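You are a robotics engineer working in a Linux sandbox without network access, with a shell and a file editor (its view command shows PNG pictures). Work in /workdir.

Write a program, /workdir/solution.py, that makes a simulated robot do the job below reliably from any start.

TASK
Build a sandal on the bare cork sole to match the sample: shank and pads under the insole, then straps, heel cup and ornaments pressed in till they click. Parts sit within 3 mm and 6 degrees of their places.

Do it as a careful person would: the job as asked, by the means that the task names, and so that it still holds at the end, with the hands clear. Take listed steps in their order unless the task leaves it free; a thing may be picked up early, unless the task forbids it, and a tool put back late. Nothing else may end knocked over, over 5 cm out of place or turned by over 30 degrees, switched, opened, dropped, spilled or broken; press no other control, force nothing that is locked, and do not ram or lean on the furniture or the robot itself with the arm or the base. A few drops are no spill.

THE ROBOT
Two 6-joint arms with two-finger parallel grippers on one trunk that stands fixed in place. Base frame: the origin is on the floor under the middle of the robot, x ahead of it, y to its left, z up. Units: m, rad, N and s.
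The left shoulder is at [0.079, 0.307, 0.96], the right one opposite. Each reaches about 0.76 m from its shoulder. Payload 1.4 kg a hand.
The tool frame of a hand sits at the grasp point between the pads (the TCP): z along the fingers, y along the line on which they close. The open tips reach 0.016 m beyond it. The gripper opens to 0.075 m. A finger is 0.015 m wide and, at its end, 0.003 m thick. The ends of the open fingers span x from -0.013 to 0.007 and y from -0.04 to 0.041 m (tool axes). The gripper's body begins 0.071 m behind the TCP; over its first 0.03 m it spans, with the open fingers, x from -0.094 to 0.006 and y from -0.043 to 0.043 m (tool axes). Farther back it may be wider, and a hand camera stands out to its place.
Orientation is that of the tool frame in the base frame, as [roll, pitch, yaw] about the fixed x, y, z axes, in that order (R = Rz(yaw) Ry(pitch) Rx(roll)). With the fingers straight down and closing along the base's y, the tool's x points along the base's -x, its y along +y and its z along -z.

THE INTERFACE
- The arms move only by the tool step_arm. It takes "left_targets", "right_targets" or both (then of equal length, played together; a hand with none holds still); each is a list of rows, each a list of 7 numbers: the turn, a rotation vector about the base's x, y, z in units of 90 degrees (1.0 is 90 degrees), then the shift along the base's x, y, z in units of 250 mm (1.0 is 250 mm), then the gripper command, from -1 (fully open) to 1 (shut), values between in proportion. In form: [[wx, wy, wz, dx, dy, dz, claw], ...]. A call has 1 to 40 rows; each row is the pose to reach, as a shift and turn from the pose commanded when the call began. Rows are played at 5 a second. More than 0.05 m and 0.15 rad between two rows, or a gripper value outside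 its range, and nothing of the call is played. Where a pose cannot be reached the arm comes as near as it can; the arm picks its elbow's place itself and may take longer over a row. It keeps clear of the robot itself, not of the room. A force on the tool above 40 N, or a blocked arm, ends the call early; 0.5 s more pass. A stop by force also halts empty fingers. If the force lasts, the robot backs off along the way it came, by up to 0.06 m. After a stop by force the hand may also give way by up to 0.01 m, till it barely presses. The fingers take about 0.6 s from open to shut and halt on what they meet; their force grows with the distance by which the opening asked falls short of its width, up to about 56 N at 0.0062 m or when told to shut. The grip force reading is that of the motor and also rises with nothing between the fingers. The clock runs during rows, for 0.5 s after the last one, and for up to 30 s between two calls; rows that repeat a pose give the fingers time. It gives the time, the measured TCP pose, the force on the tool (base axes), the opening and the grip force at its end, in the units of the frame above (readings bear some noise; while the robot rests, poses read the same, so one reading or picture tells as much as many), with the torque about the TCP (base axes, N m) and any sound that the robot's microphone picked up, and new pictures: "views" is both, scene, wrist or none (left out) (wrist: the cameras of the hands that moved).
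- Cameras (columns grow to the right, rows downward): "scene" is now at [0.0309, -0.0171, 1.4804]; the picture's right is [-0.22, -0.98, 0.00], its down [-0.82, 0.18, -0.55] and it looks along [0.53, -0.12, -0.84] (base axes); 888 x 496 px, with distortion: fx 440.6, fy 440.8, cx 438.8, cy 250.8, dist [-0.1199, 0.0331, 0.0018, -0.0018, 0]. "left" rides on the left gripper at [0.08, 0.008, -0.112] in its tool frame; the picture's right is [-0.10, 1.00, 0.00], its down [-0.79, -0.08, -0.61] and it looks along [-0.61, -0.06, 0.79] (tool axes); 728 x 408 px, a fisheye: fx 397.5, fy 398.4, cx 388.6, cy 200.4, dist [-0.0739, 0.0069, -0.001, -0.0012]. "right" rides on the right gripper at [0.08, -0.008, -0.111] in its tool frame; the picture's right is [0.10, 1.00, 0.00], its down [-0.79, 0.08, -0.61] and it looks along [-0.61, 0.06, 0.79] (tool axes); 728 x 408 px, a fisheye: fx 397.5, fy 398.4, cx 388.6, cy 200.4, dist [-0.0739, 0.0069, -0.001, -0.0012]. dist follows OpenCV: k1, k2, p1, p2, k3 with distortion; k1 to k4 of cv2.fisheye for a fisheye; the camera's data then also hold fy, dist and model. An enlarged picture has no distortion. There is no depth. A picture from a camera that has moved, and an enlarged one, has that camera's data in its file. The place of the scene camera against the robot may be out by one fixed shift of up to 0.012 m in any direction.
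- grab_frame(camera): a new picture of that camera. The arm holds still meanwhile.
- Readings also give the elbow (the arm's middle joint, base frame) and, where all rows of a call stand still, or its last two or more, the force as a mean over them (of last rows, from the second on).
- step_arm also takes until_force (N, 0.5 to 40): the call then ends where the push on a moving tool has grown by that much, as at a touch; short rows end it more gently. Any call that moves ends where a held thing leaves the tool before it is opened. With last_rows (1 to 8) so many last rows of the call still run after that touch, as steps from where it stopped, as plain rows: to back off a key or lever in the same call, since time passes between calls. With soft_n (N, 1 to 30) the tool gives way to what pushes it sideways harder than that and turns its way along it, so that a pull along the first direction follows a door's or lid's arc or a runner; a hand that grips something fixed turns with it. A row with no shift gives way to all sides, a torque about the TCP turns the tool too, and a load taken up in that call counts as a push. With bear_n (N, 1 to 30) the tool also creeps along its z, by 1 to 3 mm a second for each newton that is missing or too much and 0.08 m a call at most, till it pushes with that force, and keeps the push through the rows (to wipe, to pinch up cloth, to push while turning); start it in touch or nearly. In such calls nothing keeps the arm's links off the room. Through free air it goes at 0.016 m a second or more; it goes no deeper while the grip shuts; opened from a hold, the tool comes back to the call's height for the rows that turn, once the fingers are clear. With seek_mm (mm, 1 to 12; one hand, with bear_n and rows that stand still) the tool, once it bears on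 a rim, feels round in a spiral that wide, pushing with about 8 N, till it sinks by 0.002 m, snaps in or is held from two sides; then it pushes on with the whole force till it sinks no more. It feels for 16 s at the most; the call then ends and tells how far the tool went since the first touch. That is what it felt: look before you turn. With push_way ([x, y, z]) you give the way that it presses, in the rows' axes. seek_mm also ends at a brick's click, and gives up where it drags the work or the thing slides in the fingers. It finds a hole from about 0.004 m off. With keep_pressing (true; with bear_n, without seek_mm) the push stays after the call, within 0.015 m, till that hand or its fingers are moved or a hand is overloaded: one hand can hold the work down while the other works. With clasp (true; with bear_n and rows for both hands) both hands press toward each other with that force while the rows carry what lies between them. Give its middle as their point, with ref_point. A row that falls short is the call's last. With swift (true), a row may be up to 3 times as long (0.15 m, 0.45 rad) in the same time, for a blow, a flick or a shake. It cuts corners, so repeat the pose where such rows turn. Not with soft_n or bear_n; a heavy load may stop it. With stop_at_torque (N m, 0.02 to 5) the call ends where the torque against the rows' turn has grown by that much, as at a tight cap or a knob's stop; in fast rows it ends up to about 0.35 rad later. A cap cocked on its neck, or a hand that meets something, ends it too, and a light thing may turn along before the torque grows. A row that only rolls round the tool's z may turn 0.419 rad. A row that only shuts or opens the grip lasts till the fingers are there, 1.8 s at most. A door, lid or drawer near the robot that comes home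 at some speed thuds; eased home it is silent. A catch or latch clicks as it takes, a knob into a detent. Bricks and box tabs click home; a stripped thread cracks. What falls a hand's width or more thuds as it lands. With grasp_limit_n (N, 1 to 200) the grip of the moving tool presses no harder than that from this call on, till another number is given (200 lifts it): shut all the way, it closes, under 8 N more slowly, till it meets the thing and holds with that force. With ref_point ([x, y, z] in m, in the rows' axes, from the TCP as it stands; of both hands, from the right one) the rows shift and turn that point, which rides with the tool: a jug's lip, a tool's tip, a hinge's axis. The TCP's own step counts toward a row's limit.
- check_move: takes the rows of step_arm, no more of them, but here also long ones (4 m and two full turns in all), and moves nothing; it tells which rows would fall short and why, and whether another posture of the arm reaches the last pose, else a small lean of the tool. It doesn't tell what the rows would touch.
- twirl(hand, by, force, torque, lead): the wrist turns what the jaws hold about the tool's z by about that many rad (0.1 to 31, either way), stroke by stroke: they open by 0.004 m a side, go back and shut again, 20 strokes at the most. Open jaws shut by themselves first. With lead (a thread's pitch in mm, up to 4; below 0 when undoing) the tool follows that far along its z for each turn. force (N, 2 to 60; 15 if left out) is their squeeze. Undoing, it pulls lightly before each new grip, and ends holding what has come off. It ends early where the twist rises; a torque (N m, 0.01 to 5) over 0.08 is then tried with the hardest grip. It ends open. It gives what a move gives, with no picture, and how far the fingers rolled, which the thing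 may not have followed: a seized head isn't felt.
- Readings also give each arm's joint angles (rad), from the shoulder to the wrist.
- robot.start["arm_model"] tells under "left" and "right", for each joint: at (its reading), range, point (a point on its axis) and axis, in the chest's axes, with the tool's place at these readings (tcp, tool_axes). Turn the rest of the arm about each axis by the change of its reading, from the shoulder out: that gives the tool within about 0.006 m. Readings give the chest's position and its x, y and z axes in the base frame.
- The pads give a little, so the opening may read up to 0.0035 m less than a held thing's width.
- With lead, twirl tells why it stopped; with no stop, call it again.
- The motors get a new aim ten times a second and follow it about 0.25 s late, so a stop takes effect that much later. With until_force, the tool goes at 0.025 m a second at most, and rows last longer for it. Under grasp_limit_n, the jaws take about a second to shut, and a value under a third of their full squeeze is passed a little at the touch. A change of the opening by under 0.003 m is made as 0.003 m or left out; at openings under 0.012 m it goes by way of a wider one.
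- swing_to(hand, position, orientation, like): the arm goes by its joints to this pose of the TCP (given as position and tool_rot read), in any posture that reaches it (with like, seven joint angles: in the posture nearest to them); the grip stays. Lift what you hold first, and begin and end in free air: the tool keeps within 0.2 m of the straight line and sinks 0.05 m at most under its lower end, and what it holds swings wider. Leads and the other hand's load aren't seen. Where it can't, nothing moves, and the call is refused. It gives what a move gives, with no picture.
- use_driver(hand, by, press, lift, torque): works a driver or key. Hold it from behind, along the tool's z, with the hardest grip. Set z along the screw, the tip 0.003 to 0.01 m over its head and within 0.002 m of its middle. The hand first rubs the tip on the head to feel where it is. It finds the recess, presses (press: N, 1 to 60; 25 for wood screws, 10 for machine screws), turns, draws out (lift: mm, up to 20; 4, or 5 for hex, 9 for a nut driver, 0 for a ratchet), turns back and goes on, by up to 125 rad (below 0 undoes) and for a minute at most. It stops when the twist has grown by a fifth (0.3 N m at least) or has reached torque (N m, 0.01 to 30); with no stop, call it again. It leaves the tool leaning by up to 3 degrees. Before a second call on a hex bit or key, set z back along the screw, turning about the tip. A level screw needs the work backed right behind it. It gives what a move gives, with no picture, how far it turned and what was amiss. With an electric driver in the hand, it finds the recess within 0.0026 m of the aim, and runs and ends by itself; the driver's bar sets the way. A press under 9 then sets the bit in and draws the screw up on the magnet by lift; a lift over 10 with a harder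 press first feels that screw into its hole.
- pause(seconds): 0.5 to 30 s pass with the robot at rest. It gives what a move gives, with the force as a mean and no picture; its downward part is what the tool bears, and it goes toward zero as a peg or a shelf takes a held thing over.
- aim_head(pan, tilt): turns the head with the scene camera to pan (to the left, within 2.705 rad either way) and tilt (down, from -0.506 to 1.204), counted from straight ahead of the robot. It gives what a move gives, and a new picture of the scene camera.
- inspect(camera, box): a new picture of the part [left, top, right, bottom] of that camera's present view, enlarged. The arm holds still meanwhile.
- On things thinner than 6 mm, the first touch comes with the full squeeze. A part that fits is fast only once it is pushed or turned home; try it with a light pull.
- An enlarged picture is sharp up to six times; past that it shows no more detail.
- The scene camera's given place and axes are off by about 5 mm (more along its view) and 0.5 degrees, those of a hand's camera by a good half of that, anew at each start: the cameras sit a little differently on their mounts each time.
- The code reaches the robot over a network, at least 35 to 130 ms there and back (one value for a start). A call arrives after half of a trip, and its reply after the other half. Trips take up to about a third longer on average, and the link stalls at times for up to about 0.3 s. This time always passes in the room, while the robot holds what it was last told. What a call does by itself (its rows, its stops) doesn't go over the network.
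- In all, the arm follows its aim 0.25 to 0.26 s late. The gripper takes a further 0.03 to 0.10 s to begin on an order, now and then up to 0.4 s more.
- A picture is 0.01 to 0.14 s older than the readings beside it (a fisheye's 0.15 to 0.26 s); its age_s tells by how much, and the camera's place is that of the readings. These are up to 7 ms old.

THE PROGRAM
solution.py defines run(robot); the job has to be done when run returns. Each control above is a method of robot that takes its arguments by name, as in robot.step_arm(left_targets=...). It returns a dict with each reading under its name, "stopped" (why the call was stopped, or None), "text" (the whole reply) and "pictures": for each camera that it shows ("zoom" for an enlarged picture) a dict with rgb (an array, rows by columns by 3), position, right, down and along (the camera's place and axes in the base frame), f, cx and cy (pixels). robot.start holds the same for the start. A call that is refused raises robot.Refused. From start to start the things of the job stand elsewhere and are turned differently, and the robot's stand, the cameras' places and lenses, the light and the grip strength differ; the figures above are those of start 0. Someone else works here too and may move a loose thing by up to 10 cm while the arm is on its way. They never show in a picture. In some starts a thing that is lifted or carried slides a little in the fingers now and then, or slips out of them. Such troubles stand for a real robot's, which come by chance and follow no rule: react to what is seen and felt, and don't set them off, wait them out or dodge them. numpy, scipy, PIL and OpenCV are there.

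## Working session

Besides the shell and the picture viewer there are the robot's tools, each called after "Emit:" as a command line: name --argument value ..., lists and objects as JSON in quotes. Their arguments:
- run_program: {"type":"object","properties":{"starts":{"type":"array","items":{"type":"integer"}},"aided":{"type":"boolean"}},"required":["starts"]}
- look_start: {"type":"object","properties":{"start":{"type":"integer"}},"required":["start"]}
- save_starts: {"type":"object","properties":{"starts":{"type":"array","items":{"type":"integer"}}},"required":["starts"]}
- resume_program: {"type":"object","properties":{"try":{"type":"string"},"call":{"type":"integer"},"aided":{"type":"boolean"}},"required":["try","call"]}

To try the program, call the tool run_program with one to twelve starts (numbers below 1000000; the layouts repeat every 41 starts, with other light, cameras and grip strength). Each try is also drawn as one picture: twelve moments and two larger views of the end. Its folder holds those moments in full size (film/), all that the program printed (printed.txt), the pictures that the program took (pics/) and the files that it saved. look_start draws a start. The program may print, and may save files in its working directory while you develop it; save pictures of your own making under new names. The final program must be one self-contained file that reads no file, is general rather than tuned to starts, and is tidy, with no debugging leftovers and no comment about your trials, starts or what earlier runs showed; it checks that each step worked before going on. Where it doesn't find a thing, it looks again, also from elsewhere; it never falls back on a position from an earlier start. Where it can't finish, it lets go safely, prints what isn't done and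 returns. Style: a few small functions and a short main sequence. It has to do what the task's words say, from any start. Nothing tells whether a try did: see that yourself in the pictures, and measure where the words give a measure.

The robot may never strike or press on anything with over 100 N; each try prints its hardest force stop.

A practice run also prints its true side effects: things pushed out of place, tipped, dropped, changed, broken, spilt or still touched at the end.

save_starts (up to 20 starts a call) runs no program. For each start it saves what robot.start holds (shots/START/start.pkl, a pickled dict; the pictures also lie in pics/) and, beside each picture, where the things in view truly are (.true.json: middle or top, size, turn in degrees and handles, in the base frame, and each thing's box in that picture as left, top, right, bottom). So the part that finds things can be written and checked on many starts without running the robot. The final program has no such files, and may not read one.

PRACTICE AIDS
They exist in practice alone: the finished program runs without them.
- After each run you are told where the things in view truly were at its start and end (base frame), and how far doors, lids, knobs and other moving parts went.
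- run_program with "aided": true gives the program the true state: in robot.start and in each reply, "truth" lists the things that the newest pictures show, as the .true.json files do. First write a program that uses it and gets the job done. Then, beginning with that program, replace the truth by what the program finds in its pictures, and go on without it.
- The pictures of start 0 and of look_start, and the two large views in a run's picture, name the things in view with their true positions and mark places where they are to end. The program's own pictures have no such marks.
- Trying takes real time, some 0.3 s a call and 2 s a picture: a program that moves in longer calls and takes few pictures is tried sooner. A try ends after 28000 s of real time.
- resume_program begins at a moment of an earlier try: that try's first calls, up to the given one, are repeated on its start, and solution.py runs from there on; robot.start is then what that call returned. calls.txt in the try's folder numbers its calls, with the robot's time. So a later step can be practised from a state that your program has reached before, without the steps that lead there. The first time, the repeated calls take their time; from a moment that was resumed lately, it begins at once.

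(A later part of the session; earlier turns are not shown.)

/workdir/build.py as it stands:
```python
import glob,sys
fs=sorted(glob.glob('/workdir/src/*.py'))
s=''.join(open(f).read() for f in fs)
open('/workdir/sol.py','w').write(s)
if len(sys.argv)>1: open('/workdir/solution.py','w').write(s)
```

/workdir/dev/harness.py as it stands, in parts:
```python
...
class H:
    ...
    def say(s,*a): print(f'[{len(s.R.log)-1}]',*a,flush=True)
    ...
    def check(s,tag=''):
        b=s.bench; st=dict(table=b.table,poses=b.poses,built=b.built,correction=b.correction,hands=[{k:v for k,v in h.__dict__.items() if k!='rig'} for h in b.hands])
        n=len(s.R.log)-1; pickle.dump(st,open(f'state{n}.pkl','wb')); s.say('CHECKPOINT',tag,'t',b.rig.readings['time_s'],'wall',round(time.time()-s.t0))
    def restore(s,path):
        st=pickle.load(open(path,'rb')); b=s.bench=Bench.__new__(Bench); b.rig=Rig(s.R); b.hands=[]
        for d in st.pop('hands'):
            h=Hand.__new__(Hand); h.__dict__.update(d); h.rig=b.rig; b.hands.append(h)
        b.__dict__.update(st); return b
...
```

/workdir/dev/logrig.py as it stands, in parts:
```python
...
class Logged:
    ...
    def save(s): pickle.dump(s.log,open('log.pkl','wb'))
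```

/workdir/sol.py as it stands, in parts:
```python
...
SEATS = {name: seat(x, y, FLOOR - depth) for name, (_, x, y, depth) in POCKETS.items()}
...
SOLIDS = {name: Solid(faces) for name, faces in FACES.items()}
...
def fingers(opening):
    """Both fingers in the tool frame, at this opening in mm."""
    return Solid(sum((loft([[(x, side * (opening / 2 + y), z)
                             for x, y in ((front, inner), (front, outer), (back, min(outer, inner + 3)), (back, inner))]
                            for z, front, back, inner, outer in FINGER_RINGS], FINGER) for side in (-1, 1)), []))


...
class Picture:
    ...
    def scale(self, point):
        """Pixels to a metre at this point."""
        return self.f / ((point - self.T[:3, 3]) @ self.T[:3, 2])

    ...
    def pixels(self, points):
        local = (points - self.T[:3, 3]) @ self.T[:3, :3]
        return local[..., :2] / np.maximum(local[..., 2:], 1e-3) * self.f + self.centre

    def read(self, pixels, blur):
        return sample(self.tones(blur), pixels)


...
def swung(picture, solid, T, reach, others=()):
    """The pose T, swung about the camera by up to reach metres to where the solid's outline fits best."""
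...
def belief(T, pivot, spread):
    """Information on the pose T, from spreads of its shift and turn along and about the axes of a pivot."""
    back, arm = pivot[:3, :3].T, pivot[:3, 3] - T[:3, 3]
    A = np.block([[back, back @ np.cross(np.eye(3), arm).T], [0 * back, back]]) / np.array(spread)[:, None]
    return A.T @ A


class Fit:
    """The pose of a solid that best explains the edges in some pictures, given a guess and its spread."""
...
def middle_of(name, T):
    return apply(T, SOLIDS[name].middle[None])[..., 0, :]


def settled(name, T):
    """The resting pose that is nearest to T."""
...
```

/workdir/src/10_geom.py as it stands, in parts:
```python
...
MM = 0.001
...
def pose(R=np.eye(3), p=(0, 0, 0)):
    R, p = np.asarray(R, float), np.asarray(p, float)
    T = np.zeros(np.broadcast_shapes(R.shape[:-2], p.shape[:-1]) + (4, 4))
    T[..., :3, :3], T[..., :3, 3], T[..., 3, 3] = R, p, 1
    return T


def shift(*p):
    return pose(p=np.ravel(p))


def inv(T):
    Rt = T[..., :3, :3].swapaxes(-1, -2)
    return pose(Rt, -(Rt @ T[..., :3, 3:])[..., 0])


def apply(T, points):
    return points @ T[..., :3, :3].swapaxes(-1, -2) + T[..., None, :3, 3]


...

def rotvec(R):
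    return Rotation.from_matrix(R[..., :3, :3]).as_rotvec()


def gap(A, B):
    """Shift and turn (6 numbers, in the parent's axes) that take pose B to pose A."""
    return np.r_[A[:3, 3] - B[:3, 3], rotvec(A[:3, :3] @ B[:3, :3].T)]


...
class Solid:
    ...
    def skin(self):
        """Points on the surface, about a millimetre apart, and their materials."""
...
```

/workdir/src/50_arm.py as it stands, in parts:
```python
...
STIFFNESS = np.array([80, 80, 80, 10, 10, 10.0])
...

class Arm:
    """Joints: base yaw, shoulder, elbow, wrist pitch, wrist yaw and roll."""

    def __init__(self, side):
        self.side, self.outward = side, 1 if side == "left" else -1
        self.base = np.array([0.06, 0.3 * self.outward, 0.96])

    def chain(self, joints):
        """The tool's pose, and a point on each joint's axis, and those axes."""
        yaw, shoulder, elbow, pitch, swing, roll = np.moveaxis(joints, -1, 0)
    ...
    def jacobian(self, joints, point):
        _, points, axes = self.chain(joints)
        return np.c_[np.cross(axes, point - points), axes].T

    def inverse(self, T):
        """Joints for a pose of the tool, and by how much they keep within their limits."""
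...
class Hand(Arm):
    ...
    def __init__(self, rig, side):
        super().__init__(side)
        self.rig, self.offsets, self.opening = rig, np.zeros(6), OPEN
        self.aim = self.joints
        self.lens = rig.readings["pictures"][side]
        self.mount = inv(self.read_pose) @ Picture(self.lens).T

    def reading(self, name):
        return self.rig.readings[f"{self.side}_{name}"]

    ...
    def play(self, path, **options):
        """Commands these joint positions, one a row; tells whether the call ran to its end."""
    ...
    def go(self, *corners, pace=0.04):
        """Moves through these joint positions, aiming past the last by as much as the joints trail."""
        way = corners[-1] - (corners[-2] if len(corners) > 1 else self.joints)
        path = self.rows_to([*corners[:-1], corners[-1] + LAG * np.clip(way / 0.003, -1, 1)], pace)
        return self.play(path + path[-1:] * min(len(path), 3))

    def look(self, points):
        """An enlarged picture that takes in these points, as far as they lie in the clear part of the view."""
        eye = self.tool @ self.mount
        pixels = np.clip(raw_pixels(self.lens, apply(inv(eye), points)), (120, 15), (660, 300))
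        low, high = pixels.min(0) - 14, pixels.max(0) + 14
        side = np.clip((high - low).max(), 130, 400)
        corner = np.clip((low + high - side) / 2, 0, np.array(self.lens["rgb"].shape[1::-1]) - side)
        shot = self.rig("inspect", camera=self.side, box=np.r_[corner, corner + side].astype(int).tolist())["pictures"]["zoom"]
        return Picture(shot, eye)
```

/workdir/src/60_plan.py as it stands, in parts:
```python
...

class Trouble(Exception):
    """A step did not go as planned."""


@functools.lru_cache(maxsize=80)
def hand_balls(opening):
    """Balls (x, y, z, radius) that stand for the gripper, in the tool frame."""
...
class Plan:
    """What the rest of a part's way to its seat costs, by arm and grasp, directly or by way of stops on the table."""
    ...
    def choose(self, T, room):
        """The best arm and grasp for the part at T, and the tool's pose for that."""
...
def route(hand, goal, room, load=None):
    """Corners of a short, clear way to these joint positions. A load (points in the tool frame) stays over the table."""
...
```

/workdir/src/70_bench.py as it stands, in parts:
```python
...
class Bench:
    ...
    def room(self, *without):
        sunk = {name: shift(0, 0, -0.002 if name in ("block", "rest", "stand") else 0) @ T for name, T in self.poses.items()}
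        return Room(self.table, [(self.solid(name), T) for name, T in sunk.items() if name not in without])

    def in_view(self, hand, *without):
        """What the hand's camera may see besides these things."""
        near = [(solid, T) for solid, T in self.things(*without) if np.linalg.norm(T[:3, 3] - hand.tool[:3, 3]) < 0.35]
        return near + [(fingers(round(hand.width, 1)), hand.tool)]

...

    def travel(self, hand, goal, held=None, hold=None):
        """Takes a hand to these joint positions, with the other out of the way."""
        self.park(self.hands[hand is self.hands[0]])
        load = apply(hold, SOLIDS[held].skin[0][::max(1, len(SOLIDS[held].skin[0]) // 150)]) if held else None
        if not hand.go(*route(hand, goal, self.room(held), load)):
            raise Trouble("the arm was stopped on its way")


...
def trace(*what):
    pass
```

```bash
cd /workdir && cat >> src/70_bench.py <<'E'


def refit(bench, hand, picture, name, reach):
    """Fits a resting thing, which is thought to be within reach (metres) of its known place, to a hand's picture."""
    solid, T, others = bench.solid(name), bench.poses[name], bench.in_view(hand, name, hand.held)
    middle = middle_of(name, T)
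    start = swung(picture, solid, T, reach, others[-1:])
    step = middle_of(name, start) - picture.T[:3, 3]
    start = shift(picture.T[:3, 3] + step * (middle[2] - picture.T[2, 3]) / step[2] - middle) @ T
    roll = 0.1 if name == "heel cup" else 0.012
    prior = belief(start, pose(T[:3, :3] if name == "heel cup" else np.eye(3), middle_of(name, start)), [0.004] * 6)
    prior = belief(start, shift(middle_of(name, start)), [0.01, 0.01, 0.0015, roll, roll, 0.1])
    reaches = np.maximum(np.array([3.5, 2.2, 1.4, 0.8, 0.5]) * MM * picture.scale(middle), 3)
    fit = Fit([(picture, others)], solid, start, prior, reaches)
    trace(name, hand, picture, solid, fit, T, others)
    return fit


def watch(bench, hand, name, reach, wide=False):
    """Looks at a loose part and notes where it is; a wide look notes its neighbours too. Tells whether it was there."""
    points = apply(bench.poses[name], SOLIDS[name].points)
    margin = (0.09 if wide else reach) * np.array([[1, 0, 0], [-1, 0, 0], [0, 1, 0], [0, -1, 0]])
    picture = hand.look((points[::max(1, len(points) // 100), None] + margin).reshape(-1, 3))
    fit = refit(bench, hand, picture, name, reach)
    if fit.quality < 0.55:
        return False
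    bench.poses[name] = fit.T
    for other, T in bench.poses.items():
        pixel = picture.pixels(middle_of(other, T))
        if wide and other not in (name, "block", "rest") and ((pixel > 0) & (pixel < picture.size)).all():
            fit = refit(bench, hand, picture, other, reach)
            if fit.quality > 0.65 and fit.seen > 100:
                bench.poses[other] = settled(other, fit.T)
    return True
E
python3 - <<'E'
s=open('/workdir/src/70_bench.py').read()
s=s.replace("""    prior = belief(start, pose(T[:3, :3] if name == "heel cup" else np.eye(3), middle_of(name, start)), [0.004] * 6)
""","")
s=s.replace('''        return near + [(fingers(round(hand.width, 1)), hand.tool)]''','''        held = [(SOLIDS[hand.held], hand.tool @ hand.hold)] if hand.held and hand.held not in without else []
        return near + held + [(fingers(round(hand.width, 1)), hand.tool)]''')
s=s.replace("bench.in_view(hand, name, hand.held)","bench.in_view(hand, name)")
s=s.replace('''    def travel(self, hand, goal, held=None, hold=None):''','''    def travel(self, hand, goal):''')
s=s.replace('''        load = apply(hold, SOLIDS[held].skin[0][::max(1, len(SOLIDS[held].skin[0]) // 150)]) if held else None
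        if not hand.go(*route(hand, goal, self.room(held), load)):''','''        load = apply(hand.hold, few(SOLIDS[hand.held].skin[0])) if hand.held else None
        if not hand.go(*route(hand, goal, self.room(), load)):''')
s=s.replace("points[::max(1, len(points) // 100), None]","few(points)[:, None]")
open('/workdir/src/70_bench.py','w').write(s)
s=open('/workdir/src/10_geom.py').read()
s=s.replace('''def rotvec(R):''','''def few(points):
    return points[::max(1, len(points) // 150)]


def rotvec(R):''')
open('/workdir/src/10_geom.py','w').write(s)
s=open('/workdir/src/50_arm.py').read()
s=s.replace('''        self.aim = self.joints
''','''        self.aim, self.held, self.hold = self.joints, None, None
''')
s=s.replace('''    def look(self, points):''','''    def reach(self, *tools, pace=0.01):
        """Moves the tool through these poses nearby."""
        if not self.go(*self.inverse(np.array(tools))[0], pace=pace):
            raise Trouble("the arm was stopped")

    def grip(self, opening, **options):
        self.opening = opening
        return self.play([self.aim + self.offsets] * 2, **options)

    def push(self, tool, point, forces, **options):
        """Aims so far past a pose of the tool that a point on it presses down with these forces, one a row."""
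        joints = self.inverse(tool)[0]
        give = -self.jacobian(joints, point)[2] / STIFFNESS
        return self.play([joints + force * give for force in forces], **options)

    def look(self, points):''')
open('/workdir/src/50_arm.py','w').write(s)
s=open('/workdir/src/60_plan.py').read()
s=s.replace('''class Trouble(Exception):
    """A step did not go as planned."""


''','')
open('/workdir/src/60_plan.py','w').write(s)
s=open('/workdir/src/50_arm.py').read()
s=s.replace('''class Arm:
''','''class Trouble(Exception):
    """A step did not go as planned."""


class Arm:
''')
open('/workdir/src/50_arm.py','w').write(s)
E
cat > src/80_work.py <<'E'


# ---------------------------------------------------------------- handling the parts

SQUEEZE = {"insole": 8, "heel pad": 10, "forefoot pad": 10, "heel cup": 20}


def backed(tool, by):
    return tool @ shift(0, 0, -by)


def raised(T, by):
    return shift(0, 0, by) @ T


def approach(bench, name, plan):
    """Brings a hand close to the part and sees exactly where that lies. Gives the hand, the grasp and the tool's pose."""
    last = None
    for _ in range(6):
        hand, grasp, tool = plan.choose(bench.poses[name], bench.room(name))
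        off = gap(backed(tool, 0.035), hand.tool)
        if hand is last and np.linalg.norm(off[:3]) < 0.006 and np.linalg.norm(off[3:]) < 0.06:
            return hand, grasp, tool
        standoffs = [0.035] if hand is last else [by for by in (0.09, 0.07, 0.05, 0.035) if hand.inverse(backed(tool, by))[1] > 0.03]
        hand.opening = grasp.opening if hand is last else max(grasp.opening, 60)
        bench.travel(hand, hand.inverse(backed(tool, standoffs[0]))[0])
        if not watch(bench, hand, name, 0.008 if hand is last else 0.025, wide=hand is not last):
            raise Trouble(f"the {name} is not where it was")
        last = hand
    raise Trouble(f"the hand does not get to the {name}")


def check_hold(bench, hand, picture, spread):
    """Measures how the part sits between the fingers."""
    name, tool = hand.held, hand.tool
    T, others = tool @ hand.hold, bench.in_view(hand, hand.held)
    reaches = np.maximum(np.array([3, 2, 1.2, 0.8, 0.5]) * MM * picture.scale(tool[:3, 3]), 3)
    fit = Fit([(picture, others)], SOLIDS[name], T, belief(T, tool @ shift(0, 0, 0.012), spread), reaches)
    trace("hold " + name, hand, picture, SOLIDS[name], fit, T, others)
    if fit.quality < 0.5:
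        raise Trouble(f"the {name} is not held as it should be")
    hand.hold = inv(tool) @ fit.T


def held_points(hand):
    return apply(hand.tool @ hand.hold, few(SOLIDS[hand.held].points))


def pick(bench, name, plan):
    hand, grasp, tool = approach(bench, name, plan)
    hand.opening = grasp.opening
    hand.reach(backed(tool, 0.02), tool)
    for _ in range(3):
        off = gap(tool, hand.tool)
        trace("at grasp", off * 1000)
        if abs(off[2]) < 0.8 * MM and np.linalg.norm(off[:3]) < 2.5 * MM:
            break
        hand.reach(tool)
    hand.grip(0, grasp_limit_n=SQUEEZE.get(name, 30))
    hand.hold = shift((inv(hand.tool) @ tool)[:3, 3] * [1, 0, 1]) @ inv(grasp.T)
    hand.held = name
    trace("gripped", name, hand.width, grasp.width, hand.reading("finger_force"))
    del bench.poses[name]
    hand.reach(raised(tool, 0.025))
    check_hold(bench, hand, hand.look(held_points(hand)), [0.001, 0.0005, 0.001, 0.04, 0.04, 0.04])
    return hand, grasp


def let_go(bench, hand, opening):
    """Opens the fingers and draws them back."""
    name, T, tool = hand.held, hand.tool @ hand.hold, hand.tool
    hand.grip(max(opening, 12))
    hand.held = None
    hand.reach(backed(tool, 0.012), backed(tool, 0.035))
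    return T


def put_down(bench, hand, grasp, goal):
    name = hand.held
    bench.travel(hand, hand.inverse(raised(goal, 0.02) @ inv(hand.hold))[0])
    check_hold(bench, hand, hand.look(held_points(hand)), [0.001, 0.0003, 0.001, 0.01, 0.03, 0.01])
    hand.reach(raised(goal, 0.005) @ inv(hand.hold), raised(goal, -0.001) @ inv(hand.hold), pace=0.005)
    trace("put down", gap(hand.tool @ hand.hold, goal) * 1000)
    bench.poses[name] = settled(name, let_go(bench, hand, grasp.opening))


def sight_seat(bench, hand):
    """Measures the sole and the held part in one picture."""
    seat_pose = bench.poses["sole"] @ SEATS[hand.held]
    around = apply(seat_pose, np.array(list(itertools.product((-0.055, 0.055), (-0.06, 0.06), (0.01,)))))
    picture = hand.look(np.r_[around, held_points(hand)])
    check_hold(bench, hand, picture, [0.001, 0.0003, 0.001, 0.01, 0.03, 0.01])
    T, others = bench.poses["sole"], bench.in_view(hand, "sole")
    reaches = np.maximum(np.array([4, 2.5, 1.5, 0.8, 0.5]) * MM * picture.scale(seat_pose[:3, 3]), 3)
    start = swung(picture, bench.solid("sole"), T, 0.008, others[-2:])
    fit = Fit([(picture, others)], bench.solid("sole"), T, belief(T, seat_pose, [0.004, 0.004, 0.002, 0.01, 0.01, 0.02]), reaches, start, 1500)
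    trace("sole", hand, picture, bench.solid("sole"), fit, T, others)
    if fit.quality < 0.5:
        raise Trouble("the sole is not where it was")
    bench.poses["sole"] = fit.T
E
python3 build.py
cat > solution.py <<'E'
import sys; sys.path[:0]=['/workdir','/workdir/dev']
from harness import *
def run(robot):
    h=H(robot)
    try:
        b=h.restore('/workdir/runs/016_start1/state48.pkl')
        for x in b.hands: x.held=x.hold=None
        name='shank'; plan=Plan(b.hands,name,b.poses['sole']@SEATS[name],b.room(name))
        hand,grasp=pick(b,name,plan)
        goal,seated=plan.goal(hand,inv(hand.hold),grasp.opening,grasp.final); twin=inv(plan.seats[0])@goal
        tool=lambda up: raised(b.poses['sole']@SEATS[name]@twin,up)@inv(hand.hold)
        b.travel(hand,hand.inverse(tool(.03))[0]); sight_seat(b,hand)
        hand.reach(tool(.010)); sight_seat(b,hand); h.say(gap(hand.tool,tool(.010))*U)
        pickle.dump(twin,open('twin.pkl','wb')); h.check()
    finally: h.R.save()
E
```

```text
(no output)
```

Emit:
resume_program --try "016_start1" --call 48 --aided true

```text
start 1: the program crashed; ended at 136 s after 15 calls; force stops 0; side effects: none; picture: runs/017_start1/film.png
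truly, at the start (base frame, m): cork sole middle [0.469, -0.041, 0.757], turned -180.0 degrees; shoe shank middle [0.551, 0.269, 0.755], turned 153.0 degrees; heel pad middle [0.648, 0.252, 0.744], turned 70.0 degrees; forefoot pad middle [0.463, 0.159, 0.744], turned -9.0 degrees; leather insole middle [0.344, 0.203, 0.756], turned 174.0 degrees; heel cup middle [0.467, -0.251, 0.763], turned 175.0 degrees; toe strap middle [0.341, -0.083, 0.749], turned 13.0 degrees; wide strap middle [0.309, -0.253, 0.757], turned -78.0 degrees; instep strap middle [0.621, -0.466, 0.753], turned -133.0 degrees; small dome stud middle [0.367, -0.228, 0.747], turned -10.0 degrees; sandal buckle middle [0.601, -0.367, 0.762], turned 178.0 degrees; large dome stud middle [0.514, -0.439, 0.747], turned -109.0 degrees; insole rest middle [0.344, 0.204, 0.747], turned -96.0 degrees; vacuum flask middle [0.4, -0.82, 1.086], turned 0.0 degrees; ornament stand middle [0.564, -0.366, 0.749], turned -92.0 degrees; shank block middle [0.551, 0.269, 0.746], turned -117.0 degrees
truly, at the end (base frame, m): cork sole middle [0.469, -0.041, 0.757], turned -180.0 degrees; shoe shank middle [0.551, 0.269, 0.755], turned 153.0 degrees; heel pad middle [0.648, 0.252, 0.744], turned 70.0 degrees; forefoot pad middle [0.463, 0.159, 0.744], turned -9.0 degrees; leather insole middle [0.344, 0.203, 0.756], turned 174.0 degrees; heel cup middle [0.467, -0.251, 0.763], turned 175.0 degrees; toe strap middle [0.341, -0.083, 0.749], turned 13.0 degrees; wide strap middle [0.309, -0.253, 0.757], turned -78.0 degrees; instep strap middle [0.621, -0.466, 0.753], turned -133.0 degrees; small dome stud middle [0.367, -0.228, 0.747], turned -10.0 degrees; sandal buckle middle [0.601, -0.367, 0.762], turned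 178.0 degrees; large dome stud middle [0.514, -0.439, 0.747], turned -109.0 degrees; shank block middle [0.551, 0.269, 0.746], turned -117.0 degrees; finished sandal middle [0.614, 0.021, 0.795], turned 174.0 degrees
[5] shank l q 0.95 n 361 [ 6.1 -1.3 -1.  -0.6  0.5 -1.9]
[5] heel pad l q 0.57 n 469 [ 4.9 -4.2 -2.1 -0.1  0.2 -0.7]
[7] shank l q 0.91 n 383 [ 0.3  2.2 -0.8  0.3 -0.1  0.4]
[9] shank l q 0.93 n 425 [ 0.3 -2.5  0.9  0.1 -0.2 -0.2]
[11] shank l q 0.93 n 379 [-0.3  2.3 -0.7 -0.1  0.2  0.2]
[13] shank l q 0.94 n 407 [ 0.2 -2.2  0.4  0.2 -0.  -0.3]
[15] shank l q 0.93 n 364 [-0.   2.3 -0.6  0.   0.3  0.2]
Traceback (most recent call last):
  File "solution.py", line 9, in run
    hand,grasp=pick(b,name,plan)
               ~~~~^^^^^^^^^^^^^
  File "/workdir/sol.py", line 1380, in pick
    hand, grasp, tool = approach(bench, name, plan)
                        ~~~~~~~~^^^^^^^^^^^^^^^^^^^
  File "/workdir/sol.py", line 1360, in approach
    raise Trouble(f"the hand does not get to the {name}")
sol.Trouble: the hand does not get to the shank
```

```bash
cd /workdir; ls; cat src/10_*.py src/20_*.py
```

```text
__pycache__
build.py
dev
mont.py
pics
runs
shots
sol.py
solution.py
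src
start0
v
import copy
import functools
import itertools

import cv2
import numpy as np
from scipy import ndimage, sparse
from scipy.interpolate import CubicSpline
from scipy.optimize import least_squares
from scipy.spatial.transform import Rotation

MM = 0.001
UP = np.array([0.0, 0.0, 1.0])


# ---------------------------------------------------------------- geometry

def turn(axis, angle):
    """Rotation matrices about axis 0, 1 or 2."""
    angle = np.asarray(angle, float)
    i, j = (axis + 1) % 3, (axis + 2) % 3
    R = np.zeros(angle.shape + (3, 3))
    R[..., axis, axis] = 1
    R[..., i, i] = R[..., j, j] = np.cos(angle)
    R[..., j, i] = np.sin(angle)
    R[..., i, j] = -np.sin(angle)
    return R


def pose(R=np.eye(3), p=(0, 0, 0)):
    R, p = np.asarray(R, float), np.asarray(p, float)
    T = np.zeros(np.broadcast_shapes(R.shape[:-2], p.shape[:-1]) + (4, 4))
    T[..., :3, :3], T[..., :3, 3], T[..., 3, 3] = R, p, 1
    return T


def shift(*p):
    return pose(p=np.ravel(p))


def inv(T):
    Rt = T[..., :3, :3].swapaxes(-1, -2)
    return pose(Rt, -(Rt @ T[..., :3, 3:])[..., 0])


def apply(T, points):
    return points @ T[..., :3, :3].swapaxes(-1, -2) + T[..., None, :3, 3]


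def unit(v):
    return v / (np.linalg.norm(v, axis=-1, keepdims=True) + 1e-12)


def few(points):
    return points[::max(1, len(points) // 150)]


def rotvec(R):
    return Rotation.from_matrix(R[..., :3, :3]).as_rotvec()


def gap(A, B):
    """Shift and turn (6 numbers, in the parent's axes) that take pose B to pose A."""
    return np.r_[A[:3, 3] - B[:3, 3], rotvec(A[:3, :3] @ B[:3, :3].T)]


def nudged(T, d):
    return pose(Rotation.from_rotvec(d[3:]).as_matrix() @ T[:3, :3], T[:3, 3] + d[:3])


# ---------------------------------------------------------------- solids

TABLE, LEATHER, CORK, PIT, BLACK, BEIGE, WOOD, GOLD, SILVER, STEEL, BLUE, GREEN, FINGER, SHADE, CARD = range(15)
TONES = np.array([
    (0, 0, 0), (-0.26, 0.52, 0.21), (-0.12, 0.29, 0.21), (-0.2, 0.29, 0.2), (-0.47, 0.1, 0.02), (0.04, 0.08, 0.08),
    (-0.15, 0.24, 0.2), (-0.16, 0.28, 0.65), (-0.02, -0.05, -0.1), (-0.08, -0.07, -0.14), (-0.11, -0.84, -0.5),
    (-0.14, -0.58, 0.54), (-0.36, -0.04, -0.13), (-0.41, 0.52, 0.29), (0.11, -0.035, -0.07)], np.float32)


def area_vector(loop):
    return np.cross(loop, np.roll(loop, -1, axis=0)).sum(0) / 2


def loft(rings, material, caps=True):
    """Faces of the solid that runs through these rings of points (mm)."""
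    rings = np.asarray(rings, float)
    sides = np.stack([rings[:-1], np.roll(rings[:-1], -1, 1), np.roll(rings[1:], -1, 1), rings[1:]], 2)
    loops = list(sides.reshape(-1, 4, 3)) + [rings[0][::-1], rings[-1]]
    way = 1 if sum(area_vector(loop) @ loop.mean(0) for loop in loops) > 0 else -1
    return [(material, [loop[::way]]) for loop in (loops if caps else loops[:-2])]


def level(outline, z):
    return np.c_[outline, np.full(len(outline), z)]


def prism(outline, low, high, material, caps=True):
    return loft([level(outline, low), level(outline, high)], material, caps)


def pit(outline, low, high, material):
    """Walls of a hollow."""
    return [(material, [loop[::-1]]) for _, (loop,) in prism(outline, low, high, material, caps=False)]


def flat(outline, z, material, holes=()):
    loop = level(outline, z)
    return [(material, [loop[::1 if area_vector(loop)[2] > 0 else -1]] + [level(h, z) for h in holes])]


def oblong(w, h, x=0, y=0, r=0, steps=4):
    corners = np.array([[1, 1], [-1, 1], [-1, -1], [1, -1]]) * [w / 2 - r, h / 2 - r] + [x, y]
    if not r:
        return corners
    a = (np.arange(4)[:, None] + np.linspace(0, 1, steps + 1)) * np.pi / 2
    return (corners[:, None] + r * np.stack([np.cos(a), np.sin(a)], -1)).reshape(-1, 2)


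def circle(r, x=0, y=0, n=24):
    a = np.arange(n) * 2 * np.pi / n
    return np.c_[x + r * np.cos(a), y + r * np.sin(a)]


def lathe(profile, material, n=24, x=0):
    return loft([level(circle(r, x, 0, n), z) for r, z in profile], material)


def curve(points, count):
    """A smooth line through the points."""
    run = np.r_[0, np.cumsum(np.linalg.norm(np.diff(points, axis=0), axis=1))]
    return CubicSpline(run, points)(np.interp(np.linspace(0, len(run) - 1, count), np.arange(len(run)), run))


def moved(faces, T):
    return [(m, [loop @ T[:3, :3].T + T[:3, 3] / MM for loop in loops]) for m, loops in faces]


def loop_normals(loop):
    return unit(np.roll(loop, -1, 0) - np.roll(loop, 1, 0))[:, ::-1] * [1, -1]


def normals_of(line):
    d = unit(np.gradient(line, axis=0))
    return np.c_[d[:, 1], -d[:, 0]]


class Solid:
    """Flat faces with their colours, and the edges where they meet."""

    def __init__(self, faces):
        self.faces = faces
        self.material = np.array([m for m, _ in faces])
        self.normal = unit(np.array([area_vector(loops[0]) for _, loops in faces]))
        self.anchor = np.array([loops[0].mean(0) for _, loops in faces]) * MM
        loops = [(f, loop) for f, (_, ls) in enumerate(faces) for loop in ls]
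        ends = np.concatenate([np.stack([loop, np.roll(loop, -1, 0)], 1) for _, loop in loops])
        owner = np.concatenate([np.full(len(loop), f) for f, loop in loops])
        ids = np.unique(ends.reshape(-1, 3).round(4) + 0.0, axis=0, return_inverse=True)[1].reshape(-1, 2)
        _, self.first, edge = np.unique(np.sort(ids, 1), axis=0, return_index=True, return_inverse=True)
        self.ends = ends[self.first] * MM
        self.sides = np.stack([owner[self.first]] * 2, 1)
        self.sides[edge.ravel(), 1] = owner
        self.rims = sparse.csr_matrix((np.ones(len(owner), np.float32), (owner, edge.ravel())))
        a, b = self.sides.T
        self.sharp = (a == b) | (self.material[a] != self.material[b]) | ((self.normal[a] * self.normal[b]).sum(1) < 0.8)
        self.points = np.unique(self.ends.reshape(-1, 3), axis=0)
        self.low, self.high = self.points.min(0), self.points.max(0)
        self.middle = (self.low + self.high) / 2
        self.radius = np.linalg.norm(self.points - self.middle, axis=1).max()

    def skin(self):
        """Points on the surface, about a millimetre apart, and their materials."""
        points, materials = [], []
        for (material, loops), n in zip(self.faces, self.normal):
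            u = unit(loops[0][1] - loops[0][0])
            axes = np.stack([u, np.cross(n, u)])
            plane = [(loop - loops[0][0]) @ axes.T for loop in loops]
            low, size = plane[0].min(0), np.ptp(plane[0], axis=0) + 1e-6
            cells = np.ceil(size).astype(int)
            mask = cv2.fillPoly(np.zeros(cells[::-1] + 1, np.uint8),
                                [np.rint((p - low) / size * cells).astype(np.int32) for p in plane], 1)
            points.append((np.argwhere(mask)[:, ::-1] * size / cells + low) @ axes + loops[0][0])
            materials.append(np.full(len(points[-1]), material))
        points = np.concatenate(points)
        keep = np.unique(np.rint(points / 0.9).astype(int) @ [1, 1000, 1000000], return_index=True)[1]
        return points[keep] * MM, np.concatenate(materials)[keep]

    def hit(self, T, rays):
        """Depth and face met by each ray (x, y at depth 1) of a camera in whose frame this lies at T."""
        depth, face = np.full(len(rays), np.inf), np.full(len(rays), -1)
        ends = apply(T, self.ends)
        if ends[..., 2].max() < 0.02:
            return depth, face
        ends = (ends[..., :2] / np.maximum(ends[..., 2:], 0.005)).astype(np.float32)
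        near = np.flatnonzero(((rays >= ends.min((0, 1))) & (rays <= ends.max((0, 1)))).all(1))
        (x0, y0), (x1, y1) = ends.transpose(1, 2, 0)[..., None]
        x, y = rays[near].T.astype(np.float32)
        crossed = ((y0 > y) != (y1 > y)) & (((x1 - x0) * (y - y0) > (y1 - y0) * (x - x0)) == (y1 > y0))
        normal = self.normal @ T[:3, :3].T
        offset = (normal * apply(T, self.anchor)).sum(1)
        front = np.flatnonzero(offset < 0)
        f, r = np.nonzero((self.rims[front] @ crossed.astype(np.float32)).astype(np.int8) & 1)
        f, r = front[f], near[r]
        z = np.abs(offset[f] / ((normal[f, :2] * rays[r]).sum(1) + normal[f, 2] + 1e-12))
        order = np.argsort(-z)
        depth[r[order]], face[r[order]] = z[order], f[order]
        return depth, face


# ---------------------------------------------------------------- the things, measured in mm

TOP, FLOOR, TAB, PIN = 34.0, 31.1, 9.5, 5.2
OUTLINE = curve(np.array([
    (-0.7, -127.8), (-17.9, -122.3), (-26.6, -115.2), (-33.3, -104.1), (-37.2, -87.1), (-39.5, -59.7),
    (-41.7, -30.8), (-45.9, -1.4), (-48.9, 26.0), (-48.6, 48.6), (-44.4, 71.7), (-37.4, 91.2), (-27.2, 107.4),
    (-15.2, 119.1), (-3.3, 125.3), (8.7, 127.0), (18.4, 125.1), (28.0, 118.5), (37.1, 106.7), (44.6, 89.0),
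    (48.3, 68.9), (49.0, 44.9), (45.8, 20.4), (40.3, -9.2), (37.3, -34.7), (37.0, -63.7), (35.6, -88.6),
    (31.9, -104.3), (25.2, -115.3), (16.5, -122.4), (-0.7, -127.8)]), 91)[:-1]
SLOTS = {"heel cup": (-0.78, -82.0, 32.23, 10), "instep strap": (-2.0, -22.5, 34.94, 20),
         "wide strap": (-1.6, 29.7, 41.95, 28), "toe strap": (2.39, 73.8, 39.95, 12)}
POCKETS = {"shank": (oblong(14, 90), -1.62, -17.57, 6), "heel pad": (circle(18, n=16), -0.61, -90.86, 9),
           "forefoot pad": (oblong(52, 30, r=12), 0.38, 53.74, 9)}
ARCHES = {
    "toe strap": [(40.0, 9.5), (38.9, 16.3), (35.6, 22.1), (29.9, 27.0), (21.6, 30.7), (11.6, 33.1), (0, 34.0)],
    "wide strap": [(42.0, 9.5), (40.8, 23.1), (37.6, 33.5), (32.2, 41.7), (24.2, 47.5), (13.7, 50.6), (0, 51.8)],
    "instep strap": [(35.0, 9.5), (34.3, 29.3), (32.0, 46.4), (28.1, 59.8), (25.6, 64.7), (22.5, 68.6),
                     (18.7, 71.2), (14.2, 72.9), (0, 74.0)]}
CUP_WALL = [(32.6, 45.2, 28.9), (31.7, 36.9, 37.2), (30.4, 27.9, 43.8), (27.9, 19.6, 48.8), (23.7, 12.3, 52.4),
            (17.2, 5.9, 55.2), (9.1, 1.9, 56.8), (0, 0.1, 57.3)]


def mirrored(half):
    half = np.array(half, float)
    other = half[-2::-1].copy()
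    other[:, 0] *= -1
    return np.r_[half, other]


def inset(by, from_slots):
    """The sole's outline drawn in by so much, with a notch where a slot comes near."""
    line = OUTLINE + by * loop_normals(OUTLINE)
    for x, y, half, width in SLOTS.values():
        ends = y + np.array([-1, 1]) * (width / 2 + 3 + from_slots)
        for side, end in itertools.product((-1, 1), ends):
            after = np.roll(line, -1, 0)
            i = np.flatnonzero(((line[:, 1] > end) != (after[:, 1] > end)) & (line[:, 0] * side > 0))[0]
            cuts = [line[i] + (after[i] - line[i]) * (end + d - line[i, 1]) / (after[i, 1] - line[i, 1])
                    for d in (0.01 * side, -0.01 * side)]
            if abs(cuts[0][0] - x) > half - 2 - from_slots:
                line = np.insert(line, i + 1, cuts, axis=0)
        beside = (line[:, 1] > ends[0]) & (line[:, 1] < ends[1])
        line[beside, 0] = x + np.clip(line[beside, 0] - x, 2 + from_slots - half, half - 2 - from_slots)
    return line


def sole_faces():
    slots = [oblong(10.8, 3.8, -0.75, -122.4)]
    slots += [oblong(3.8, width + 0.8, x + side * half, y) for x, y, half, width in SLOTS.values() for side in (-1, 1)]
    pockets = [(shape * (1 + 1.15 / np.ptp(shape, axis=0)) + [x, y], FLOOR - depth)
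               for shape, x, y, depth in POCKETS.values()]
    recess = inset(8.6, 0)
    faces = prism(OUTLINE, 0, 5.1, BLACK, False) + prism(OUTLINE, 5.1, 31, CORK, False)
    faces += prism(OUTLINE, 31, TOP, LEATHER, False) + flat(OUTLINE, TOP, LEATHER, [recess] + slots)
    faces += pit(recess, FLOOR, TOP, SHADE) + flat(recess, FLOOR, CORK, [shape for shape, _ in pockets])
    for slot in slots:
        faces += pit(slot, 24, TOP, SHADE) + flat(slot, 24, SHADE)
    for shape, low in pockets:
        faces += pit(shape, low, FLOOR, PIT) + flat(shape, low, PIT)
    return faces


def tab_faces(width, x, y=0.0, angle=0.0):
    rings = [level(oblong(1.2, width - 2.8), 0), level(oblong(3, width), 2), level(oblong(3, width), TAB - 0.001)]
    return moved(loft(rings, LEATHER), pose(turn(2, angle), [x * MM, y * MM, 0]))


def arch_of(name):
    line = curve(mirrored(ARCHES[name]), 2 * len(mirrored(ARCHES[name])) - 1)
    normals = normals_of(line)
    normals[[0, -1]] = (1, 0), (-1, 0)
    return line, normals


def strap_faces(name):
    width, (line, normals) = SLOTS[name][3], arch_of(name)
    rings = [[(x + i * nx * 1.48, j * (width / 2 + 2.95), z + i * nz * 1.48) for i, j in oblong(2, 2)]
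             for (x, z), (nx, nz) in zip(line, normals)]
    return loft(rings, LEATHER) + tab_faces(width, line[0, 0]) + tab_faces(width, -line[0, 0])


def cup_faces():
    wall = curve(mirrored(CUP_WALL), 29)
    rings = [[(*(point[:2] + i * normal * 1.35), z) for i, z in ((1, TAB), (-1, TAB), (-1, point[2]), (1, point[2]))]
             for point, normal in zip(wall, normals_of(wall))]
    return loft(rings, LEATHER) + tab_faces(10, 32.23, 40.4) + tab_faces(10, -32.23, 40.4) + tab_faces(10, 0, 0, np.pi / 2)


def stud_faces(radius, dome, pin, material):
    cap = [(dome * np.cos(a), 11 + 3.1 * np.sin(a)) for a in np.radians([0, 25, 50, 72])]
    return (lathe([(0.6 * pin, 0), (pin, 1.2), (pin, PIN - 0.001)], material, 12)
            + lathe([(radius, PIN), (radius, 10.5)] + cap, material))


def buckle_faces():
    half = mirrored([(25.5, 0), (24.7, 5.2), (20.8, 9.1), (14.2, 11.5), (8.0, 11.7), (0, 10.7)])
    line, a = curve(np.r_[half, -half[1:]], 41)[:-1], np.arange(12) * np.pi / 6
    plan = line[:, None] + 2.6 * np.cos(a)[:, None] * loop_normals(line)[:, None]
    rings = np.dstack([plan, 6 + 2.05 * np.sin(a) - 4 * (plan[..., 0] / 25) ** 2])
    faces = loft(np.r_[rings, rings[:1]], GOLD, False) + prism(oblong(22, 11.5), PIN, 7.8, GOLD)
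    faces += prism(oblong(8.7, 18), PIN + 0.1, 7.5, GOLD) + prism(oblong(20, 9.5), 7.81, 8.4, STEEL)
    return faces + sum((lathe([(0.3, 0.2), (1.4, 1.6), (1, 2.3), (1, PIN - 0.01)], STEEL, 12, x) for x in (-7, 7)), [])


def stand_faces():
    posts = prism(circle(6, 0, 7, 12), 6.01, 18, WOOD) + prism(circle(5, 0, 45, 12), 6.01, 18, WOOD)
    return prism(oblong(50, 150), 0, 6, WOOD) + prism(oblong(18, 64, 0, -38), 6.01, 18, WOOD) + posts


def sign_faces():
    card = np.array([(-19.5, -45, 2), (-1.1, -45, 48), (-1.1, 45, 48), (-19.5, 45, 2)])
    return loft([[(-20, y, 0), (20, y, 0), (0, y, 50)] for y in (-48, 48)], WOOD) + [(CARD, [card])]


def seat(x, y, z):
    return shift(x * MM, y * MM, z * MM)


def on_strap(name):
    return SEATS[name] @ seat(0, 0, ARCHES[name][-1][1] + 1.5 - PIN)


SEATS = {name: seat(x, y, FLOOR - depth) for name, (_, x, y, depth) in POCKETS.items()}
SEATS["insole"] = seat(0, 0, FLOOR)
SEATS.update({name: seat(*SLOTS[name][:2], TOP - TAB) for name in ARCHES})
SEATS["heel cup"] = seat(-0.77, -122.4, TOP - TAB)
CARRIERS = {"small stud": "toe strap", "buckle": "wide strap", "large stud": "instep strap"}
SEATS.update({name: on_strap(strap) for name, strap in CARRIERS.items()})

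FACES = {name: prism(shape, 0, depth, material)
         for (name, (shape, _, _, depth)), material in zip(POCKETS.items(), (STEEL, BLUE, GREEN))}
FACES.update({name: strap_faces(name) for name in ARCHES})
FACES.update({
    "sole": sole_faces(), "insole": prism(inset(9.6, 1), 0, 4, BEIGE), "heel cup": cup_faces(),
    "small stud": stud_faces(7, 5.1, 2.1, GOLD), "large stud": stud_faces(11, 8, 3, SILVER), "buckle": buckle_faces(),
    "stand": stand_faces(), "block": prism(oblong(50, 30), 0, 12, WOOD), "rest": prism(oblong(30, 220), 0, 14, WOOD),
    "sign": sign_faces()})


@functools.lru_cache(maxsize=20)
def sandal(parts):
    """The sole with these parts in their places."""
    shown = [name for name in parts if name not in POCKETS or "insole" not in parts]
    return Solid(FACES["sole"] + [face for name in shown for face in moved(FACES[name], SEATS[name])])


FACES["sample"] = [(m, [loop[::-1] * [-1, 1, 1] for loop in loops]) for m, loops in sandal(tuple(SEATS)).faces]
SOLIDS = {name: Solid(faces) for name, faces in FACES.items()}

FINGER_RINGS = [(16, 4.2, -3.8, 0.1, 1.8), (15.5, 6, -5.4, 0.1, 2.7), (2, 6, -17.7, 0.1, 5.2), (-11.4, 6.1, -29.9, 0.9, 7.6),
                (-24.3, 6.2, -41, 1.6, 12.9), (-47.6, 6.3, -63, 3, 22.6), (-62, 6.4, -90, 3.6, 25)]


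@functools.lru_cache(maxsize=40)
def fingers(opening):
    """Both fingers in the tool frame, at this opening in mm."""
    return Solid(sum((loft([[(x, side * (opening / 2 + y), z)
                             for x, y in ((front, inner), (front, outer), (back, min(outer, inner + 3)), (back, inner))]
                            for z, front, back, inner, outer in FINGER_RINGS], FINGER) for side in (-1, 1)), []))
```

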